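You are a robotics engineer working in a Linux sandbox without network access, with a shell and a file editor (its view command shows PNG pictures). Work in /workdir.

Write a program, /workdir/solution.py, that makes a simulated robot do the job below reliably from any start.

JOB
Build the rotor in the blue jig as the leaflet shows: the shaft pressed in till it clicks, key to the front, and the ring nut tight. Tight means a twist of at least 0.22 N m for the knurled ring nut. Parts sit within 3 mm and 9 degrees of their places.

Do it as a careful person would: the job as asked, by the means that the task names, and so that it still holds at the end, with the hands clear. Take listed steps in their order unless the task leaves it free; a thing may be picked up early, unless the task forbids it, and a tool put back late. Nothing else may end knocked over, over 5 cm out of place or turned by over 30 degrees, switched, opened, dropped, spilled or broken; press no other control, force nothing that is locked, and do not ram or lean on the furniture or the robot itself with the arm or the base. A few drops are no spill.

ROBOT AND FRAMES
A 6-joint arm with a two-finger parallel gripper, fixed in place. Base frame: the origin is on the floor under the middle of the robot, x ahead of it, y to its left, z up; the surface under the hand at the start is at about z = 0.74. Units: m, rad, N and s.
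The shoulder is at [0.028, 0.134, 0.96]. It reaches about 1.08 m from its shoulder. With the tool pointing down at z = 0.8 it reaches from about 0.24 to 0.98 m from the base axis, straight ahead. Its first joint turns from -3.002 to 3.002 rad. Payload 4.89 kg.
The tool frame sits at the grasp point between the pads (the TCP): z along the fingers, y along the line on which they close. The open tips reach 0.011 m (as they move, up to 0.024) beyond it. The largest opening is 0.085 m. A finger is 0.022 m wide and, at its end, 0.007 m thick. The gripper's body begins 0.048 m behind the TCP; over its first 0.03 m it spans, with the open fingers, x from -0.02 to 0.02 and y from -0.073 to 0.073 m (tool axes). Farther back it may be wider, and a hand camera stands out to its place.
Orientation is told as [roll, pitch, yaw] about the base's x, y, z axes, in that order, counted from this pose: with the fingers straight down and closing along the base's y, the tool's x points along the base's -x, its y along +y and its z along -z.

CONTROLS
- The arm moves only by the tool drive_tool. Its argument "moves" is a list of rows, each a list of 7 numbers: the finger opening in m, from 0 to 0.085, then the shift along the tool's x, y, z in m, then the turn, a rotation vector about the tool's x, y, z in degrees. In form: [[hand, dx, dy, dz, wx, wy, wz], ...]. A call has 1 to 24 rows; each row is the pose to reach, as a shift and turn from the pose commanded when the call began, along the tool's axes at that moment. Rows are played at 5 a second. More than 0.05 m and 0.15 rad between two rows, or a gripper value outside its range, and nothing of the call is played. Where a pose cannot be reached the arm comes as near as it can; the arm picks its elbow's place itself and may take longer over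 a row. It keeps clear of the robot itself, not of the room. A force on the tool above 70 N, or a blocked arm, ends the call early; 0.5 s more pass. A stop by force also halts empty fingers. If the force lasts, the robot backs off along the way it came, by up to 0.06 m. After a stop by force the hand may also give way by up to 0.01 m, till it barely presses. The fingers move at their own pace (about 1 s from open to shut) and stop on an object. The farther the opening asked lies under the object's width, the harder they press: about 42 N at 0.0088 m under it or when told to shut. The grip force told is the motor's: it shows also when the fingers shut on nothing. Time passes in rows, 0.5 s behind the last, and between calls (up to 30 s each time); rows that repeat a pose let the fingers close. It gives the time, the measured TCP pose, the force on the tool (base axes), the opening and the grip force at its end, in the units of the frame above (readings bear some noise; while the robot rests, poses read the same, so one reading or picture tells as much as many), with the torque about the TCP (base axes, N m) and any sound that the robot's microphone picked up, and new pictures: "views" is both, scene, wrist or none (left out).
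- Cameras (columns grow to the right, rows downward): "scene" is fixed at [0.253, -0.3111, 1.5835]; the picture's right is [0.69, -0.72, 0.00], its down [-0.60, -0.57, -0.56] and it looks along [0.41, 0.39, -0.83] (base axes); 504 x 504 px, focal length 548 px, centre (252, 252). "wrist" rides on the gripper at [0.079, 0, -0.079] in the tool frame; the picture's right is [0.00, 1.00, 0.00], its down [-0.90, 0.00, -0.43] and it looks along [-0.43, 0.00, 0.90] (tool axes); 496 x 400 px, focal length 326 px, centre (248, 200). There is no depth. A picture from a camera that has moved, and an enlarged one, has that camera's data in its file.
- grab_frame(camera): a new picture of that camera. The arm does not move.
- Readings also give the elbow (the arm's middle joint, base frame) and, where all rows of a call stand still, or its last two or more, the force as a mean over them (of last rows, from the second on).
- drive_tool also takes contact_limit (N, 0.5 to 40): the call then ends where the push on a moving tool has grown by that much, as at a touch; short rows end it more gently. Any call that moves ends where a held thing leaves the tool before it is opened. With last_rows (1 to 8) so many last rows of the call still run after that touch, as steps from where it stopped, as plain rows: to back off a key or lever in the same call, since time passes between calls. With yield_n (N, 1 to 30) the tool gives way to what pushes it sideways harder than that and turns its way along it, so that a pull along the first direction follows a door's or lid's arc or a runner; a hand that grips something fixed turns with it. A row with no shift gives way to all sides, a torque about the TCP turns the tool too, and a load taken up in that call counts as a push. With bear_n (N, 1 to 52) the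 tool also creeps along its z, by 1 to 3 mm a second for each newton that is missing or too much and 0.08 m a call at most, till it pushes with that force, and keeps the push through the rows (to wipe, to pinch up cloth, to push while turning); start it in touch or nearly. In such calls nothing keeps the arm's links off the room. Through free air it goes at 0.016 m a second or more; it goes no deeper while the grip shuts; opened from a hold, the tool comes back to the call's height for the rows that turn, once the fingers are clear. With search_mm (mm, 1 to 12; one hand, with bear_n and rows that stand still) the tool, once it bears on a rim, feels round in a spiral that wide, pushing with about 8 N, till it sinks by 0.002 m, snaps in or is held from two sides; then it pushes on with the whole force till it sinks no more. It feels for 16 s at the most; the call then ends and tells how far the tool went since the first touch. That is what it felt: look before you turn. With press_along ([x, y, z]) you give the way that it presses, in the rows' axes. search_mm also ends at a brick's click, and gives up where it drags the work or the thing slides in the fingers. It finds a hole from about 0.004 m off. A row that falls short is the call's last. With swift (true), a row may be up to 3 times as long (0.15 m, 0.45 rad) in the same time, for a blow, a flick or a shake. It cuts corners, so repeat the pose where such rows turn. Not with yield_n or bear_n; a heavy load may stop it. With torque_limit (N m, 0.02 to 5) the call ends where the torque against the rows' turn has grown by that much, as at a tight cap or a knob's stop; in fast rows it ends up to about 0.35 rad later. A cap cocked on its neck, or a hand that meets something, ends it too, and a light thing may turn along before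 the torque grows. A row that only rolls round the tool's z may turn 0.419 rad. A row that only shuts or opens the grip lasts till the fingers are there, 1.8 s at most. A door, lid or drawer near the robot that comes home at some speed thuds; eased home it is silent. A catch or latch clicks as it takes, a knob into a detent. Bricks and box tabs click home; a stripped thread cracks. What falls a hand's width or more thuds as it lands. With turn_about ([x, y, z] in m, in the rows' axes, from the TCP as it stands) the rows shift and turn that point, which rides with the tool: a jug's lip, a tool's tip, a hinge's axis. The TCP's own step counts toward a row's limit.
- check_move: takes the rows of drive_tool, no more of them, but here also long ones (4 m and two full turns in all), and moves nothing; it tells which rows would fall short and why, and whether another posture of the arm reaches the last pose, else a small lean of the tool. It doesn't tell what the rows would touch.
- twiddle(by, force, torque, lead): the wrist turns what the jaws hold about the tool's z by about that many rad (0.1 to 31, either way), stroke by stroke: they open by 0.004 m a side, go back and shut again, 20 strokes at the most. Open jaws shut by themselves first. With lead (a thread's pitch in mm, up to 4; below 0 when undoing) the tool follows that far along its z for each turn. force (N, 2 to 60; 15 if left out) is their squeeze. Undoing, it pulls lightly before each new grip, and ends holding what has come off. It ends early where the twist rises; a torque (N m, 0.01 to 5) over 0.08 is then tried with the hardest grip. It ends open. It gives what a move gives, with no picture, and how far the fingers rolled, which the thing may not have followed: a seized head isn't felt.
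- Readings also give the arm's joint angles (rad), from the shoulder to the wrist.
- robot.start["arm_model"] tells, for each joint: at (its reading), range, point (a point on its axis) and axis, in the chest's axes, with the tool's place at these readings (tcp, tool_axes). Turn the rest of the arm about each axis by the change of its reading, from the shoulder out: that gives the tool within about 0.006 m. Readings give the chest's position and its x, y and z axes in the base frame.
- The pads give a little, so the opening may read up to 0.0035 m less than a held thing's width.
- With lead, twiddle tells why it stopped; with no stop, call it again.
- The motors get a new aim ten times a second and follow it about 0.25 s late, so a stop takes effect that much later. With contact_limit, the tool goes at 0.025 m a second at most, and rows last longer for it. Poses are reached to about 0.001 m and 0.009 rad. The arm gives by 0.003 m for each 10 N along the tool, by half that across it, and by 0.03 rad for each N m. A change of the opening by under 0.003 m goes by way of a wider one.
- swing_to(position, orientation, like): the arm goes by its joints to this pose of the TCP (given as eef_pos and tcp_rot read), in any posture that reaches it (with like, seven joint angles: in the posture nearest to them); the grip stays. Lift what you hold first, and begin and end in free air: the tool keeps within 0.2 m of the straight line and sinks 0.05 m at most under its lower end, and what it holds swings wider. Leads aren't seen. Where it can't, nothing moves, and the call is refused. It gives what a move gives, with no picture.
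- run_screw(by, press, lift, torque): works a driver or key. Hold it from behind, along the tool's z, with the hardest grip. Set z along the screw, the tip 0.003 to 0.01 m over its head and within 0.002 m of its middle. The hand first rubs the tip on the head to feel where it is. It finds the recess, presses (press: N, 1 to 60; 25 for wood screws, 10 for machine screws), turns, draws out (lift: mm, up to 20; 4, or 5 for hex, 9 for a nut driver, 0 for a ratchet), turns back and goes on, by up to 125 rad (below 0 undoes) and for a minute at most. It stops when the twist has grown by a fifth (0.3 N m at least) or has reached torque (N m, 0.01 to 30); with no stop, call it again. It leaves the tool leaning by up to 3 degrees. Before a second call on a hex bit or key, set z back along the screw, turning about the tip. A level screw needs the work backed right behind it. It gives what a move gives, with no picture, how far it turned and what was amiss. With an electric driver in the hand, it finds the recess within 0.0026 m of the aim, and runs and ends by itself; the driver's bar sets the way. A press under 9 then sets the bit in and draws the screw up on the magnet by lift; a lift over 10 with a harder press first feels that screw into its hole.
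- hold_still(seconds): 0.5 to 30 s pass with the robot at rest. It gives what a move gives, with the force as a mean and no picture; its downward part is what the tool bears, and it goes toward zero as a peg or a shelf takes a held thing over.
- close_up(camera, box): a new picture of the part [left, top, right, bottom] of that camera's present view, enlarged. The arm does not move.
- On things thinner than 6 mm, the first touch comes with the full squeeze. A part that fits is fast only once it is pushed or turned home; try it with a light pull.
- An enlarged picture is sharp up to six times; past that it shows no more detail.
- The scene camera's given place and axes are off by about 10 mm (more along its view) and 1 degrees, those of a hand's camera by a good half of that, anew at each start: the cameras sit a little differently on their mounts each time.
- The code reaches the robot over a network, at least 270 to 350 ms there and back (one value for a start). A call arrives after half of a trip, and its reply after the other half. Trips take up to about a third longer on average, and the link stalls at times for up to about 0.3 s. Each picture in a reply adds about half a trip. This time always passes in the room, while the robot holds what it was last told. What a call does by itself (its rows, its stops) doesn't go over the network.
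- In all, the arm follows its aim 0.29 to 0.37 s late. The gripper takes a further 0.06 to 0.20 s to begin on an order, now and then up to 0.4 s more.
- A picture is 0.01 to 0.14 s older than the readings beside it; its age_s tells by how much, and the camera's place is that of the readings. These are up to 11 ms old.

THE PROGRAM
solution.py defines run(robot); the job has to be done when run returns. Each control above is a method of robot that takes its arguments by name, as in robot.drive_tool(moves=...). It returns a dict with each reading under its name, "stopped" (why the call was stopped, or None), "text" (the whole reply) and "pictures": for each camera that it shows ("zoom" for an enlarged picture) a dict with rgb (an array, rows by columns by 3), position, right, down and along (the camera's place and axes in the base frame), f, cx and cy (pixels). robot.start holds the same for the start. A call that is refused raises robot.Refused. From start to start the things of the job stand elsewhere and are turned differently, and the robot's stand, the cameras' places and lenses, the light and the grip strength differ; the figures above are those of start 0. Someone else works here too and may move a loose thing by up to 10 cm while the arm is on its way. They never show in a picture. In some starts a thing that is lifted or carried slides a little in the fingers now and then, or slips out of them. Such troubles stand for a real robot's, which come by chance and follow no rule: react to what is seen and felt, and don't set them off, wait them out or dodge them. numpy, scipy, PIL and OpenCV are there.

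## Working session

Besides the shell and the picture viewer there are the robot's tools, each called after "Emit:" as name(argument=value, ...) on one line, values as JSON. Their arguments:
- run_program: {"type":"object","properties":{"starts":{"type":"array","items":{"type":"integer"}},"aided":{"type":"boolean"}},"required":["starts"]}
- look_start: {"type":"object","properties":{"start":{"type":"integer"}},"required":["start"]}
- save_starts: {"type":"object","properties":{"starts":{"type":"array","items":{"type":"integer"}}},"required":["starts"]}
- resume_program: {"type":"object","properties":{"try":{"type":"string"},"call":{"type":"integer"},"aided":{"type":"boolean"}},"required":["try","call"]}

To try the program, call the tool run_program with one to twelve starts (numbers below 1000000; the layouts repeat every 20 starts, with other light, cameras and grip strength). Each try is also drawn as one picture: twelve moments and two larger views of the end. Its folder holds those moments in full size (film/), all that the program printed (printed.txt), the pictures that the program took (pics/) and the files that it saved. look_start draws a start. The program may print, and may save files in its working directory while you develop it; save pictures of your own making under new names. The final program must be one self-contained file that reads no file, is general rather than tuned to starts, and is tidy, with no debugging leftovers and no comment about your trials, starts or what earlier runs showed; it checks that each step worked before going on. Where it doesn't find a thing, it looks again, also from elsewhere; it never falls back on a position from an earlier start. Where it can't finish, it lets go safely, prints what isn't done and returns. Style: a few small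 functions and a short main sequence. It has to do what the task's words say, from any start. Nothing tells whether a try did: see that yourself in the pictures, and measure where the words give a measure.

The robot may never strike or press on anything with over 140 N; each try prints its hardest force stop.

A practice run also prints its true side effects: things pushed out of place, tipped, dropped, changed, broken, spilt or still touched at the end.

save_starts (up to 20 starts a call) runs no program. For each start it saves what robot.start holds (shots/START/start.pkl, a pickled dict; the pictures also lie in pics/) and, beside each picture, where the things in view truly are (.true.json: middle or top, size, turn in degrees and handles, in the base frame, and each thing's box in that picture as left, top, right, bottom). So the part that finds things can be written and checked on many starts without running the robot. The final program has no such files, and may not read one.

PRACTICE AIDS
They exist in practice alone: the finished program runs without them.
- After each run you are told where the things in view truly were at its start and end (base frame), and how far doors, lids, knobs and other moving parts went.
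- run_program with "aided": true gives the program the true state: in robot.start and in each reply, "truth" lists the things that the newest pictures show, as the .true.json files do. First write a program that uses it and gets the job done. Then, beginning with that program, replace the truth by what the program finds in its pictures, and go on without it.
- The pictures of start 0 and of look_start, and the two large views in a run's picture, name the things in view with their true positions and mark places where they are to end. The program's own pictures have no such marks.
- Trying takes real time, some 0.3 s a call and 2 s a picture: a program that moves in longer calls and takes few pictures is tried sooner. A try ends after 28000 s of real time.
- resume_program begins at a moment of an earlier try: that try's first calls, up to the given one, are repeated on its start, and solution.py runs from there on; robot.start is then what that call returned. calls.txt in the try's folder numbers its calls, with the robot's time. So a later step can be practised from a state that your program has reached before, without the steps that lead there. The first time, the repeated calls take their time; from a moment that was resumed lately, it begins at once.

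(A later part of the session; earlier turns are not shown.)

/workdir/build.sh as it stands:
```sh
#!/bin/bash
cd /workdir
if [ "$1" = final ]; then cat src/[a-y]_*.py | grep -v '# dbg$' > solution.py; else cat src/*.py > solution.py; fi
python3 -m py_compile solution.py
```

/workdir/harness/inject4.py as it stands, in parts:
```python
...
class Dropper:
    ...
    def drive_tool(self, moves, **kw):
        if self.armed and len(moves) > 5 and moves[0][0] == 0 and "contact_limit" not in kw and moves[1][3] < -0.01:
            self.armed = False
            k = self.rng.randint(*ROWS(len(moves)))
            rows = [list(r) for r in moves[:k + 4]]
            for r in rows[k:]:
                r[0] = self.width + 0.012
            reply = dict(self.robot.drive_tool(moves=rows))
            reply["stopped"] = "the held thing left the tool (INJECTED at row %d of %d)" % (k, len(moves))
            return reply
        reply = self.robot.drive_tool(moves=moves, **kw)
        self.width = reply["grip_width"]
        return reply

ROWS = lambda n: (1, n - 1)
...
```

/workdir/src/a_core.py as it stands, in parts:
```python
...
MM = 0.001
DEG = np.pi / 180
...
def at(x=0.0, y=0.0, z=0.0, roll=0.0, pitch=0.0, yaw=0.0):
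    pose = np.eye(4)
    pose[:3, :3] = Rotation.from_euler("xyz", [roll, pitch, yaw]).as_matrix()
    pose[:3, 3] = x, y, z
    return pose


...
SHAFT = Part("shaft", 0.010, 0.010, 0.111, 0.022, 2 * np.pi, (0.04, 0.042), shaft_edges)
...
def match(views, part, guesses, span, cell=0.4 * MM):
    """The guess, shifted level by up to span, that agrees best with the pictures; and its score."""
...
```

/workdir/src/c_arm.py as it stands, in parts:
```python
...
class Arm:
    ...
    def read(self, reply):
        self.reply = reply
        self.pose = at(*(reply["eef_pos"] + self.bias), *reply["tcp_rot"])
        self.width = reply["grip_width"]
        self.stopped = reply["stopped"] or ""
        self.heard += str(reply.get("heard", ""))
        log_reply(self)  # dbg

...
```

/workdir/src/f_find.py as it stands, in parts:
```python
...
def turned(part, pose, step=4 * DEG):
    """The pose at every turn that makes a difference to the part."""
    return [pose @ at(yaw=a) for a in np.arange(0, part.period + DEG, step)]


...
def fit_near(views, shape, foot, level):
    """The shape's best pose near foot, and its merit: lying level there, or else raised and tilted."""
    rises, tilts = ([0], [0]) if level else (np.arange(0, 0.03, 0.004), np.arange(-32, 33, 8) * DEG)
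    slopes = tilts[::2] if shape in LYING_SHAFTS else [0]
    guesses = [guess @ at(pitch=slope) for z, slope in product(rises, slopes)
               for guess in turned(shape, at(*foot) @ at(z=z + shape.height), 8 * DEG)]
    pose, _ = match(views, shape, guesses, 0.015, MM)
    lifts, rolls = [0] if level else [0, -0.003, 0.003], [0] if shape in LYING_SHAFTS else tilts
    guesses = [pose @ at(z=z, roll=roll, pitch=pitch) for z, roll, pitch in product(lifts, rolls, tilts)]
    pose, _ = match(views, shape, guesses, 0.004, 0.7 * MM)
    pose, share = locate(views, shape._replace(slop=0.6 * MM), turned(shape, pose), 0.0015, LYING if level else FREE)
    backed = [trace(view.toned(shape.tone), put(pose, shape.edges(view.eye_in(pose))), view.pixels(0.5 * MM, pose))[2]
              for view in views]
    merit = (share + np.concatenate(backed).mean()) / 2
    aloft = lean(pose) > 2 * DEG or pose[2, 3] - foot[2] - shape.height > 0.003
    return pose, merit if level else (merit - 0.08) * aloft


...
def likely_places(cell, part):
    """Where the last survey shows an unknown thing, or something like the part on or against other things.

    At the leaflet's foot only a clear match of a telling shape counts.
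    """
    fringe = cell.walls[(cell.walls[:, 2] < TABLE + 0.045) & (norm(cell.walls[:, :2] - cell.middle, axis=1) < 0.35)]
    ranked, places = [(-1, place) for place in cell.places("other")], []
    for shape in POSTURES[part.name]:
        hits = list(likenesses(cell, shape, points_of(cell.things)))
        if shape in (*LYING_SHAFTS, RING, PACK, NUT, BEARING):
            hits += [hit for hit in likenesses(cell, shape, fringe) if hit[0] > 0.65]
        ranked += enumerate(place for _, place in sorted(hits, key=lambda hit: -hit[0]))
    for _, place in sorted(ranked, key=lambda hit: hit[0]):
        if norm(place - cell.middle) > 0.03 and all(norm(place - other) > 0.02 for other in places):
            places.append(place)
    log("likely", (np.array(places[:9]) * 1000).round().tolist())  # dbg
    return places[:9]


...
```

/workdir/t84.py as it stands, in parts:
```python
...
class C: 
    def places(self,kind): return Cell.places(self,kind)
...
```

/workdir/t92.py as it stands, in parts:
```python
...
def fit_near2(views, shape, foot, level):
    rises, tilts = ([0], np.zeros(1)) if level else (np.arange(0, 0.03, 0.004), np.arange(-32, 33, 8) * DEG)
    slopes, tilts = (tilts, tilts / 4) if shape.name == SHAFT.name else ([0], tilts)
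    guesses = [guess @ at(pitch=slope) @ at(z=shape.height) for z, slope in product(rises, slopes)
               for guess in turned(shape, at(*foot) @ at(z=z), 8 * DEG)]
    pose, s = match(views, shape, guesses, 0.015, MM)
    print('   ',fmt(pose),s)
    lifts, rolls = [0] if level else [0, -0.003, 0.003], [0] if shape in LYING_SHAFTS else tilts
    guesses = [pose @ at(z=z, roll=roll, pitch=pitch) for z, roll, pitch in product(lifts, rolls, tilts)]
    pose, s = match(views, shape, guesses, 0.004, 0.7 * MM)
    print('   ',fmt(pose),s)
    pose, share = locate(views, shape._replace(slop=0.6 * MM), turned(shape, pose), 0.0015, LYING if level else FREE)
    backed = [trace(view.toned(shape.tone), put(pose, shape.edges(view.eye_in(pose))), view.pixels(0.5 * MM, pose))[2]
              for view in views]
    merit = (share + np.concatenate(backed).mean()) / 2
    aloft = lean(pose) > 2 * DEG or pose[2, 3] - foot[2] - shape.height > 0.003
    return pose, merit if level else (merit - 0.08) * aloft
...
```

View /workdir/v/a.png

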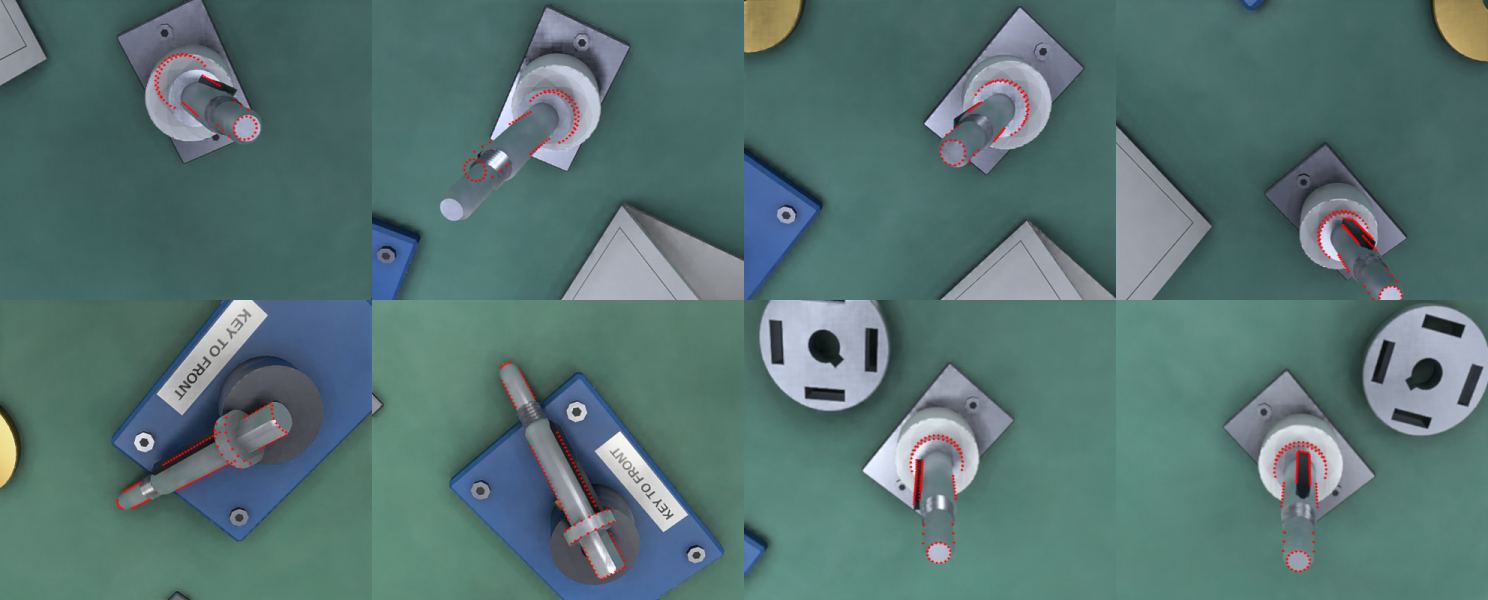

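```bash
cd /workdir; python3 - <<'E'
p='src/f_find.py'; s=open(p).read()
old=s[s.index("    rises, tilts = ([0], [0]) if level"):s.index("    pose, _ = match(views, shape, guesses, 0.015, MM)")]
new='''    rises, tilts = ([0], np.zeros(1)) if level else (np.arange(0, 0.03, 0.004), np.arange(-32, 33, 8) * DEG)
    slopes, tilts = (tilts, tilts / 4) if shape.name == SHAFT.name else ([0], tilts)
    guesses = [guess @ at(pitch=slope) @ at(z=shape.height) for z, slope in product(rises, slopes)
               for guess in turned(shape, at(*foot) @ at(z=z), 8 * DEG)]
'''
s=s.replace(old,new)
s=s.replace('''ranked, places = [(-1, place) for place in cell.places("other")], []''','''ranked, places = [(-1, place) for place in cell.places("other") + cell.places("stand") * (part is SHAFT)], []''')
open(p,'w').write(s)
h=open('harness/inject4.py').read()
h=h.replace("k = self.rng.randint(*ROWS(len(moves)))","k = self.rng.randint(*ROWS(len(moves)))\n            k = k if ROW6(self.robot) else self.rng.choice([1, 1, 2, 2, 3])")
h=h.replace("QUOTA =","ROW6 = lambda robot: abs(robot.start['eef_pos'][0] - X6) < 1e-4\nQUOTA =",1)
open('harness/inject5.py','w').write(h)
E
head -1 runs/029_start6/log.txt | cut -c1-80; grep -h -o "INJECTED at row [0-9]* of [0-9]*" runs/029_start*/log.txt
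```

```text
   t=0.0 [584.6, 207.1, 1017.0, 0.0, 0.0, 0.0] F[-0.4, 0.4, 0.2] M[0.0, 0.0, 0.0
INJECTED at row 8 of 11
INJECTED at row 7 of 11
INJECTED at row 1 of 11
INJECTED at row 3 of 11
INJECTED at row 2 of 11
INJECTED at row 1 of 11
INJECTED at row 7 of 11
INJECTED at row 8 of 11
INJECTED at row 7 of 11
INJECTED at row 2 of 11
INJECTED at row 1 of 11
INJECTED at row 4 of 11
```

```bash
cd /workdir; sed -i 's/X6/0.5846/' harness/inject5.py; ./build.sh; cat harness/inject5.py >> solution.py; python3 -m py_compile solution.py; grep -o "INJECTED at row [0-9]* of [0-9]*" runs/029_start6/log.txt
```

```text
INJECTED at row 2 of 11
```

Emit:
run_program(starts=[6,0,2,3,8,14,15,18], aided=true)

```text
start 6: the program ran to its end; ended at 1244 s after 327 calls; force stops 0; side effects: none; picture: runs/030_start6/film.png
truly, at the start (base frame, m): end ring middle [0.585, 0.071, 0.744], turned -154.0 degrees; lamination pack middle [0.461, 0.159, 0.749], turned -4.0 degrees; lamination pack middle [0.631, 0.29, 0.749], turned 25.0 degrees; end ring middle [0.499, -0.028, 0.744], turned 87.0 degrees; magnet block middle [0.69, -0.208, 0.761], turned -90.0 degrees; magnet block middle [0.69, -0.253, 0.761], turned -90.0 degrees; magnet block middle [0.69, -0.298, 0.761], turned -90.0 degrees; magnet block middle [0.69, -0.343, 0.761], turned -90.0 degrees; ball bearing middle [0.572, -0.351, 0.744], turned -20.0 degrees; rotor shaft middle [0.71, 0.11, 0.803], turned -50.0 degrees; knurled ring nut middle [0.505, -0.16, 0.746], turned 24.0 degrees
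truly, at the end (base frame, m): end ring middle [0.585, 0.071, 0.744], turned -154.0 degrees; lamination pack middle [0.461, 0.159, 0.749], turned -4.0 degrees; lamination pack middle [0.631, 0.29, 0.749], turned 25.0 degrees; end ring middle [0.499, -0.028, 0.744], turned 87.0 degrees; magnet block middle [0.69, -0.208, 0.761], turned -90.0 degrees; magnet block middle [0.69, -0.253, 0.761], turned -90.0 degrees; magnet block middle [0.69, -0.298, 0.761], turned -90.0 degrees; magnet block middle [0.69, -0.343, 0.761], turned -90.0 degrees; ball bearing middle [0.572, -0.351, 0.744], turned -20.0 degrees; rotor shaft middle [0.63, -0.06, 0.814], turned -90.0 degrees; knurled ring nut middle [0.505, -0.16, 0.746], turned 24.0 degrees; leaflet middle [0.851, -0.145, 0.873], turned -93.0 degrees
Stopped: SHAFT IS IN. Not done: lower end ring, lower pack, upper pack, magnet 1, magnet 2, magnet 3, magnet 4, upper end ring, ring nut, ball bearing.

start 0: the program ran to its end; ended at 120 s after 57 calls; force stops 0; side effects: none; picture: runs/030_start0/film.png
truly, at the start (base frame, m): end ring middle [0.645, 0.215, 0.744], turned -46.0 degrees; lamination pack middle [0.555, 0.045, 0.749], turned -112.0 degrees; lamination pack middle [0.601, 0.34, 0.749], turned 101.0 degrees; end ring middle [0.594, -0.064, 0.744], turned 15.0 degrees; magnet block middle [0.74, -0.108, 0.761], turned -90.0 degrees; magnet block middle [0.74, -0.153, 0.761], turned -90.0 degrees; magnet block middle [0.74, -0.198, 0.761], turned -90.0 degrees; magnet block middle [0.74, -0.243, 0.761], turned -90.0 degrees; ball bearing middle [0.659, -0.254, 0.744], turned 132.0 degrees; rotor shaft middle [0.76, 0.21, 0.803], turned -50.0 degrees; knurled ring nut middle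 [0.512, -0.181, 0.746], turned 84.0 degrees
truly, at the end (base frame, m): end ring middle [0.645, 0.215, 0.744], turned -46.0 degrees; lamination pack middle [0.555, 0.045, 0.749], turned -112.0 degrees; lamination pack middle [0.601, 0.34, 0.749], turned 101.0 degrees; end ring middle [0.594, -0.064, 0.744], turned 15.0 degrees; magnet block middle [0.74, -0.108, 0.761], turned -90.0 degrees; magnet block middle [0.74, -0.153, 0.761], turned -90.0 degrees; magnet block middle [0.74, -0.198, 0.761], turned -90.0 degrees; magnet block middle [0.74, -0.243, 0.761], turned -90.0 degrees; ball bearing middle [0.659, -0.254, 0.744], turned 132.0 degrees; rotor shaft middle [0.68, 0.04, 0.814], turned -90.0 degrees; knurled ring nut middle [0.512, -0.181, 0.746], turned 84.0 degrees; leaflet middle [0.982, 0.122, 0.873], turned -90.0 degrees
Stopped: SHAFT IS IN. Not done: lower end ring, lower pack, upper pack, magnet 1, magnet 2, magnet 3, magnet 4, upper end ring, ring nut, ball bearing.

start 2: the program ran to its end; ended at 124 s after 61 calls; force stops 0; side effects: none; picture: runs/030_start2/film.png
truly, at the start (base frame, m): end ring middle [0.547, 0.029, 0.744], turned -58.0 degrees; lamination pack middle [0.55, 0.17, 0.749], turned 149.0 degrees; lamination pack middle [0.454, -0.126, 0.749], turned -142.0 degrees; end ring middle [0.513, -0.227, 0.744], turned -87.0 degrees; magnet block middle [0.64, -0.258, 0.761], turned -90.0 degrees; magnet block middle [0.64, -0.303, 0.761], turned -90.0 degrees; magnet block middle [0.64, -0.348, 0.761], turned -90.0 degrees; magnet block middle [0.64, -0.393, 0.761], turned -90.0 degrees; ball bearing middle [0.741, -0.428, 0.744], turned -106.0 degrees; rotor shaft middle [0.66, 0.06, 0.803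], turned -50.0 degrees; knurled ring nut middle [0.537, -0.297, 0.746], turned 120.0 degrees
truly, at the end (base frame, m): end ring middle [0.547, 0.029, 0.744], turned -58.0 degrees; lamination pack middle [0.55, 0.17, 0.749], turned 149.0 degrees; lamination pack middle [0.454, -0.126, 0.749], turned -142.0 degrees; end ring middle [0.513, -0.227, 0.744], turned -87.0 degrees; magnet block middle [0.64, -0.258, 0.761], turned -90.0 degrees; magnet block middle [0.64, -0.303, 0.761], turned -90.0 degrees; magnet block middle [0.64, -0.348, 0.761], turned -90.0 degrees; magnet block middle [0.64, -0.393, 0.761], turned -90.0 degrees; ball bearing middle [0.741, -0.428, 0.744], turned -106.0 degrees; rotor shaft middle [0.58, -0.11, 0.814], turned -90.0 degrees; knurled ring nut middle [0.537, -0.297, 0.746], turned 120.0 degrees; leaflet middle [0.846, -0.075, 0.873], turned -98.0 degrees
Stopped: SHAFT IS IN. Not done: lower end ring, lower pack, upper pack, magnet 1, magnet 2, magnet 3, magnet 4, upper end ring, ring nut, ball bearing.

start 3: the program ran to its end; ended at 329 s after 106 calls; force stops 0; side effects: none; picture: runs/030_start3/film.png
truly, at the start (base frame, m): end ring middle [0.563, 0.144, 0.744], turned 166.0 degrees; lamination pack middle [0.419, -0.014, 0.749], turned 24.0 degrees; lamination pack middle [0.438, 0.242, 0.749], turned 130.0 degrees; end ring middle [0.5, -0.108, 0.744], turned 18.0 degrees; magnet block middle [0.64, -0.158, 0.761], turned -90.0 degrees; magnet block middle [0.64, -0.203, 0.761], turned -90.0 degrees; magnet block middle [0.64, -0.248, 0.761], turned -90.0 degrees; magnet block middle [0.64, -0.293, 0.761], turned -90.0 degrees; ball bearing middle [0.413, -0.292, 0.744], turned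 -22.0 degrees; rotor shaft middle [0.66, 0.16, 0.803], turned -50.0 degrees; knurled ring nut middle [0.447, -0.208, 0.746], turned 92.0 degrees
truly, at the end (base frame, m): end ring middle [0.563, 0.144, 0.744], turned 166.0 degrees; lamination pack middle [0.419, -0.014, 0.749], turned 24.0 degrees; lamination pack middle [0.438, 0.242, 0.749], turned 130.0 degrees; end ring middle [0.5, -0.108, 0.744], turned 18.0 degrees; magnet block middle [0.64, -0.158, 0.761], turned -90.0 degrees; magnet block middle [0.64, -0.203, 0.761], turned -90.0 degrees; magnet block middle [0.64, -0.248, 0.761], turned -90.0 degrees; magnet block middle [0.64, -0.293, 0.761], turned -90.0 degrees; ball bearing middle [0.413, -0.292, 0.744], turned -22.0 degrees; rotor shaft middle [0.58, -0.01, 0.814], turned -90.0 degrees; knurled ring nut middle [0.447, -0.208, 0.746], turned 92.0 degrees; leaflet middle [0.81, -0.118, 0.873], turned -78.0 degrees
Stopped: SHAFT IS IN. Not done: lower end ring, lower pack, upper pack, magnet 1, magnet 2, magnet 3, magnet 4, upper end ring, ring nut, ball bearing.

start 8: the program ran to its end; ended at 353 s after 119 calls; force stops 0; side effects: none; picture: runs/030_start8/film.png
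truly, at the start (base frame, m): end ring middle [0.521, 0.301, 0.744], turned -98.0 degrees; lamination pack middle [0.411, 0.025, 0.749], turned -5.0 degrees; lamination pack middle [0.687, 0.419, 0.749], turned 140.0 degrees; end ring middle [0.543, -0.051, 0.744], turned -19.0 degrees; magnet block middle [0.64, -0.058, 0.761], turned -90.0 degrees; magnet block middle [0.64, -0.103, 0.761], turned -90.0 degrees; magnet block middle [0.64, -0.148, 0.761], turned -90.0 degrees; magnet block middle [0.64, -0.193, 0.761], turned -90.0 degrees; ball bearing middle [0.744, -0.17, 0.744], turned 4.0 degrees; rotor shaft middle [0.66, 0.26, 0.803], turned -50.0 degrees; knurled ring nut middle [0.411, -0.046, 0.746], turned 61.0 degrees
truly, at the end (base frame, m): end ring middle [0.521, 0.301, 0.744], turned -98.0 degrees; lamination pack middle [0.411, 0.025, 0.749], turned -5.0 degrees; lamination pack middle [0.687, 0.419, 0.749], turned 140.0 degrees; end ring middle [0.543, -0.051, 0.744], turned -19.0 degrees; magnet block middle [0.64, -0.058, 0.761], turned -90.0 degrees; magnet block middle [0.64, -0.103, 0.761], turned -90.0 degrees; magnet block middle [0.64, -0.148, 0.761], turned -90.0 degrees; magnet block middle [0.64, -0.193, 0.761], turned -90.0 degrees; ball bearing middle [0.744, -0.17, 0.744], turned 4.0 degrees; rotor shaft middle [0.58, 0.09, 0.814], turned -90.0 degrees; knurled ring nut middle [0.411, -0.046, 0.746], turned 61.0 degrees; leaflet middle [0.857, 0.133, 0.873], turned -103.0 degrees
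Stopped: SHAFT IS IN. Not done: lower end ring, lower pack, upper pack, magnet 1, magnet 2, magnet 3, magnet 4, upper end ring, ring nut, ball bearing.

start 14: the program ran to its end; ended at 737 s after 163 calls; force stops 0; side effects: none; picture: runs/030_start14/film.png
truly, at the start (base frame, m): end ring middle [0.56, 0.025, 0.744], turned 37.0 degrees; lamination pack middle [0.736, 0.313, 0.749], turned 146.0 degrees; lamination pack middle [0.739, 0.166, 0.749], turned 80.0 degrees; end ring middle [0.65, -0.147, 0.744], turned -124.0 degrees; magnet block middle [0.79, -0.157, 0.761], turned -90.0 degrees; magnet block middle [0.79, -0.202, 0.761], turned -90.0 degrees; magnet block middle [0.79, -0.247, 0.761], turned -90.0 degrees; magnet block middle [0.79, -0.292, 0.761], turned -90.0 degrees; ball bearing middle [0.681, -0.41, 0.744], turned -138.0 degrees; rotor shaft middle [0.81, 0.16, 0.803], turned -50.0 degrees; knurled ring nut middle [0.668, -0.247, 0.746], turned -96.0 degrees
truly, at the end (base frame, m): end ring middle [0.56, 0.025, 0.744], turned 37.0 degrees; lamination pack middle [0.736, 0.313, 0.749], turned 146.0 degrees; lamination pack middle [0.739, 0.166, 0.749], turned 80.0 degrees; end ring middle [0.65, -0.147, 0.744], turned -124.0 degrees; magnet block middle [0.79, -0.157, 0.761], turned -90.0 degrees; magnet block middle [0.79, -0.202, 0.761], turned -90.0 degrees; magnet block middle [0.79, -0.247, 0.761], turned -90.0 degrees; magnet block middle [0.79, -0.292, 0.761], turned -90.0 degrees; ball bearing middle [0.681, -0.41, 0.744], turned -138.0 degrees; rotor shaft middle [0.73, -0.01, 0.814], turned -90.0 degrees; knurled ring nut middle [0.668, -0.247, 0.746], turned -96.0 degrees; leaflet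 middle [1.014, -0.127, 0.873], turned -97.0 degrees
Stopped: SHAFT IS IN. Not done: lower end ring, lower pack, upper pack, magnet 1, magnet 2, magnet 3, magnet 4, upper end ring, ring nut, ball bearing.

start 15: the program ran to its end; ended at 346 s after 90 calls; force stops 0; side effects: none; picture: runs/030_start15/film.png
truly, at the start (base frame, m): end ring middle [0.611, 0.111, 0.744], turned -7.0 degrees; lamination pack middle [0.763, 0.312, 0.749], turned 5.0 degrees; lamination pack middle [0.56, 0.281, 0.749], turned -11.0 degrees; end ring middle [0.705, -0.128, 0.744], turned 40.0 degrees; magnet block middle [0.79, -0.108, 0.761], turned -90.0 degrees; magnet block middle [0.79, -0.153, 0.761], turned -90.0 degrees; magnet block middle [0.79, -0.198, 0.761], turned -90.0 degrees; magnet block middle [0.79, -0.243, 0.761], turned -90.0 degrees; ball bearing middle [0.615, -0.198, 0.744], turned -93.0 degrees; rotor shaft middle [0.81, 0.21, 0.803], turned -50.0 degrees; knurled ring nut middle [0.606, -0.138, 0.746], turned 83.0 degrees
truly, at the end (base frame, m): end ring middle [0.611, 0.111, 0.744], turned -7.0 degrees; lamination pack middle [0.763, 0.312, 0.749], turned 5.0 degrees; lamination pack middle [0.56, 0.281, 0.749], turned -11.0 degrees; end ring middle [0.705, -0.128, 0.744], turned 40.0 degrees; magnet block middle [0.79, -0.108, 0.761], turned -90.0 degrees; magnet block middle [0.79, -0.153, 0.761], turned -90.0 degrees; magnet block middle [0.79, -0.198, 0.761], turned -90.0 degrees; magnet block middle [0.79, -0.243, 0.761], turned -90.0 degrees; ball bearing middle [0.615, -0.198, 0.744], turned -93.0 degrees; rotor shaft middle [0.73, 0.04, 0.814], turned -90.0 degrees; knurled ring nut middle [0.606,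 -0.138, 0.746], turned 83.0 degrees; leaflet middle [1.01, 0.075, 0.873], turned -101.0 degrees
Stopped: SHAFT IS IN. Not done: lower end ring, lower pack, upper pack, magnet 1, magnet 2, magnet 3, magnet 4, upper end ring, ring nut, ball bearing.

start 18: the program ran to its end; ended at 128 s after 61 calls; force stops 0; side effects: none; picture: runs/030_start18/film.png
truly, at the start (base frame, m): end ring middle [0.537, 0.178, 0.744], turned -79.0 degrees; lamination pack middle [0.528, 0.411, 0.749], turned -7.0 degrees; lamination pack middle [0.483, 0.038, 0.749], turned 98.0 degrees; end ring middle [0.586, -0.104, 0.744], turned 88.0 degrees; magnet block middle [0.69, -0.107, 0.761], turned -90.0 degrees; magnet block middle [0.69, -0.152, 0.761], turned -90.0 degrees; magnet block middle [0.69, -0.197, 0.761], turned -90.0 degrees; magnet block middle [0.69, -0.242, 0.761], turned -90.0 degrees; ball bearing middle [0.763, -0.118, 0.744], turned 15.0 degrees; rotor shaft middle [0.71, 0.21, 0.803], turned -50.0 degrees; knurled ring nut middle [0.532, -0.22, 0.746], turned 77.0 degrees
truly, at the end (base frame, m): end ring middle [0.537, 0.178, 0.744], turned -79.0 degrees; lamination pack middle [0.528, 0.411, 0.749], turned -7.0 degrees; lamination pack middle [0.483, 0.038, 0.749], turned 98.0 degrees; end ring middle [0.586, -0.104, 0.744], turned 88.0 degrees; magnet block middle [0.69, -0.107, 0.761], turned -90.0 degrees; magnet block middle [0.69, -0.152, 0.761], turned -90.0 degrees; magnet block middle [0.69, -0.197, 0.761], turned -90.0 degrees; magnet block middle [0.69, -0.242, 0.761], turned -90.0 degrees; ball bearing middle [0.763, -0.118, 0.744], turned 15.0 degrees; rotor shaft middle [0.63, 0.04, 0.814], turned -90.0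 degrees; knurled ring nut middle [0.532, -0.22, 0.746], turned 77.0 degrees; leaflet middle [0.94, -0.028, 0.873], turned -85.0 degrees
Stopped: SHAFT IS IN. Not done: lower end ring, lower pack, upper pack, magnet 1, magnet 2, magnet 3, magnet 4, upper end ring, ring nut, ball bearing.
```

```bash
cd /workdir; for s in 6 14; do grep -E "^(fit|likely|SLIP|relocate|MISSED|turn up|short|searched)|left the tool" runs/030_start$s/log.txt | grep -v "jig view" | sed -E 's/posture ([0-9]) of \[[^]]*\]/p\1/; s/F\[.*(stopped in|the held)/\1/' | awk '/share 0\.[0-5]/{n++; next} {if(n)print "   ..." n " poor"; n=0; print}' | cut -c1-190 | head -70; echo; done
```

```text
fit009 find shaft: [710.2, 109.7, 857.6, -0.0, -0.0, -139.5] share 0.80 TRUE [710.0, 110.0, 803.0] top 858 yaw -50.0 tilt 0
fit010 near shaft: [710.1, 109.7, 857.6, -0.0, -0.0, -140.0] share 0.83 TRUE [710.0, 110.0, 803.0] top 858 yaw -50.0 tilt 0
   t=64.4 [668.3, 23.2, 906.5, 0.2, -0.3, 20.1] the held thing left the tool (INJECTED at row 2 of 11) 
SLIPPED
   ...12 poor
likely [[713.0, 106.0], [596.0, -61.0], [687.0, -348.0], [677.0, -238.0], [582.0, -353.0], [644.0, 282.0], [678.0, -319.0], [618.0, 267.0], [673.0, -185.0]]
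   ...1 poor
fit024 inspect shaft level=False p2: [689.8, 96.2, 851.2, -6.4, 13.3, -170.3] share 0.75 TRUE [700.0, 106.0, 805.0] top 863 yaw -52.0 tilt 13
relocate 0.015 0.01 [689.3, 95.8, 853.3, 8.7, -12.0, -0.5] [460.1, -300.4, 853.2, 0.0, 0.0, 0.0]
   t=238.9 [457.7, -300.9, 948.3, 0.0, -0.1, -0.1] the held thing left the tool; the commanded pose is now the measured on {'heard': 'thud'}
SLIPPED
   ...12 poor
likely [[713.0, 112.0], [596.0, -61.0], [582.0, -352.0], [678.0, -237.0], [687.0, -348.0], [678.0, -320.0], [645.0, 271.0], [596.0, -86.0], [673.0, -185.0]]
   ...23 poor
likely [[714.0, 112.0], [425.0, -325.0], [569.0, -350.0], [596.0, -61.0], [596.0, -86.0], [484.0, 152.0], [664.0, -62.0], [612.0, 289.0], [595.0, -27.0]]
   ...2 poor
fit062 inspect shaft level=True p1: [421.7, -322.9, 757.2, -0.0, -0.0, -134.9] share 0.96 TRUE [422.0, -322.0, 750.0] top 766 yaw -45.0 tilt 93
relocate 0.0001 0.015 [421.7, -322.9, 766.8, 0.0, 0.0, 45.1] [480.1, -360.4, 766.8, 0.0, 0.0, 90.0]
   t=827.3 [481.2, -361.9, 916.4, -0.1, -0.3, 90.3] the held thing left the tool; the commanded pose is now the measured one {'heard': 'thud'}
SLIPPED
   ...12 poor
likely [[621.0, -452.0], [712.0, 112.0], [582.0, -353.0], [686.0, -364.0], [596.0, -61.0], [644.0, 282.0], [678.0, -224.0], [618.0, 267.0], [673.0, -185.0]]
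fit075 inspect shaft level=True p0: [617.6, -451.3, 756.0, 0.0, -0.0, -146.7] share 0.98 TRUE [618.0, -451.0, 749.0] top 771 yaw -62.0 tilt 95
relocate 0.0147 0.015 [617.6, -451.3, 766.2, -0.0, 0.0, 33.3] [460.1, -300.4, 766.2, 0.0, 0.0, 90.0]
   t=979.2 [460.4, -299.8, 943.9, 0.2, 0.0, 89.9] the held thing left the tool; the commanded pose is now the measured on {'heard': 'thud'}
SLIPPED
   ...12 poor
likely [[481.0, -359.0], [712.0, 112.0], [582.0, -353.0], [596.0, -61.0], [685.0, -364.0], [649.0, 276.0], [677.0, -238.0], [618.0, 267.0], [482.0, -385.0]]
fit088 inspect shaft level=True p0: [480.4, -361.2, 756.0, -0.0, -0.0, -92.3] share 0.97 TRUE [480.0, -361.0, 749.0] top 771 yaw 3.0 tilt 95
relocate 0.0127 0.015 [480.4, -361.2, 766.2, 0.0, 0.0, 87.7] [460.1, -300.4, 766.2, 0.0, 0.0, 90.0]
fit089 inspect shaft level=True p0: [462.0, -301.4, 756.0, -0.0, -0.0, -91.5] share 0.97 TRUE [462.0, -301.0, 749.0] top 771 yaw 4.0 tilt 95
turn up [461.7, -313.1, 761.2, -0.0, 65.0, -91.5] [460.1, -286.2, 806.0, 0.0, -30.0, -90.0]
fit090 inspect shaft level=True p2: [461.7, -299.3, 851.0, -0.0, -0.0, -142.0] share 0.90 TRUE [461.0, -299.0, 796.0] top 851 yaw -52.0 tilt 0
fit091 find shaft: [461.6, -299.3, 851.0, -0.0, -0.0, -141.7] share 0.88 TRUE [461.0, -299.0, 796.0] top 851 yaw -52.0 tilt 0
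fit092 near shaft: [461.4, -299.4, 851.0, -0.0, -0.0, -142.3] share 0.91 TRUE [461.0, -299.0, 796.0] top 851 yaw -52.0 tilt 0
fit093 held shaft [1.0, -0.0, -2.2, -0.2, 0.1, -179.7] was [0.2, 0.0, -2.3, 0.2, 0.3, -179.6]: [629.9, -60.4, 894.5, -0.1, 0.2, -179.8] share 0.92 TRUE [630.0, -60.0, 839.0] top 895 yaw -90.
short by 0.0 [-0.29 -0.09 25.86 -1.61]
fit094 seated shaft [0.2, 0.1, 0.8, 0.0, -0.0, 0.2]: [629.9, -60.5, 869.9, 0.0, -0.0, -179.7] share 0.88 TRUE [630.0, -60.0, 814.0] top 869 yaw -90.0 tilt 0

fit009 find shaft: [810.1, 161.2, 857.6, -0.0, -0.0, -139.0] share 0.83 TRUE [810.0, 160.0, 803.0] top 858 yaw -50.0 tilt 0
fit010 near shaft: [809.9, 161.2, 857.6, -0.0, -0.0, -139.9] share 0.94 TRUE [810.0, 160.0, 803.0] top 858 yaw -50.0 tilt 0
   t=65.3 [784.2, 105.3, 907.1, 0.0, -0.3, 26.9] the held thing left the tool (INJECTED at row 1 of 11) 
SLIPPED
   ...12 poor
likely [[802.0, 121.0], [802.0, 219.0], [813.0, 163.0], [697.0, -10.0], [773.0, -134.0], [775.0, -269.0], [775.0, -301.0], [728.0, 302.0], [723.0, 186.0]]
   ...1 poor
fit024 inspect shaft level=False p2: [786.7, 151.0, 859.7, -1.1, 12.9, 176.7] share 0.61 TRUE [799.0, 156.0, 806.0] top 864 yaw -52.0 tilt 14
   ...21 poor
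likely [[829.0, 123.0], [814.0, 164.0], [696.0, -9.0], [726.0, 162.0], [696.0, -34.0], [683.0, -403.0], [695.0, 23.0], [737.0, 297.0], [764.0, -17.0]]
   ...3 poor
fit049 inspect shaft level=False p2: [787.7, 146.9, 852.4, 4.2, 15.6, -129.4] share 0.68 TRUE [799.0, 156.0, 806.0] top 864 yaw -52.0 tilt 14
relocate 0.015 0.01 [787.2, 146.6, 854.5, 9.5, -13.2, -1.1] [579.9, 211.1, 853.2, 0.0, 0.0, 0.0]
fit050 inspect shaft level=True p2: [579.5, 210.9, 851.0, -0.0, -0.0, -136.6] share 0.93 TRUE [579.0, 210.0, 796.0] top 851 yaw -47.0 tilt 0
fit051 find shaft: [579.5, 210.8, 851.0, -0.0, -0.0, -136.3] share 0.88 TRUE [579.0, 210.0, 796.0] top 851 yaw -47.0 tilt 0
fit052 near shaft: [579.5, 210.9, 851.0, -0.0, -0.0, -136.8] share 0.94 TRUE [579.0, 210.0, 796.0] top 851 yaw -47.0 tilt 0
fit053 held shaft [1.0, 0.4, -2.7, 0.3, -0.3, -179.6] was [0.8, 0.0, -2.3, -0.0, -0.1, -179.9]: [730.6, -8.2, 893.9, 0.3, -0.5, -179.7] share 0.95 TRUE [730.0, -9.0, 839.0] top 895 yaw -90.0
short by -0.2 [ 0.02  0.19 26.06 -2.91]
fit054 seated shaft [0.1, -0.2, 0.8, 0.0, -0.0, 0.4]: [729.8, -8.6, 869.7, -0.0, -0.0, -179.5] share 0.95 TRUE [730.0, -10.0, 814.0] top 869 yaw -90.0 tilt 0
```

```bash
cd /workdir; rm -rf src_v8; cp -r src src_v8; ./build.sh; tail -3 solution.py | cut -c1-100
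```

```text
    k = [f[0] is shape for f in fits].index(True)
    log_fit(views[0], shape, pose, share, f"inspect {part.name} level={level} posture {k} of {[round
    if level: keep(f"side{DBG['n']:03d}", views[1], pose=pose, part=part.name, foot=foot, edges=put(
```

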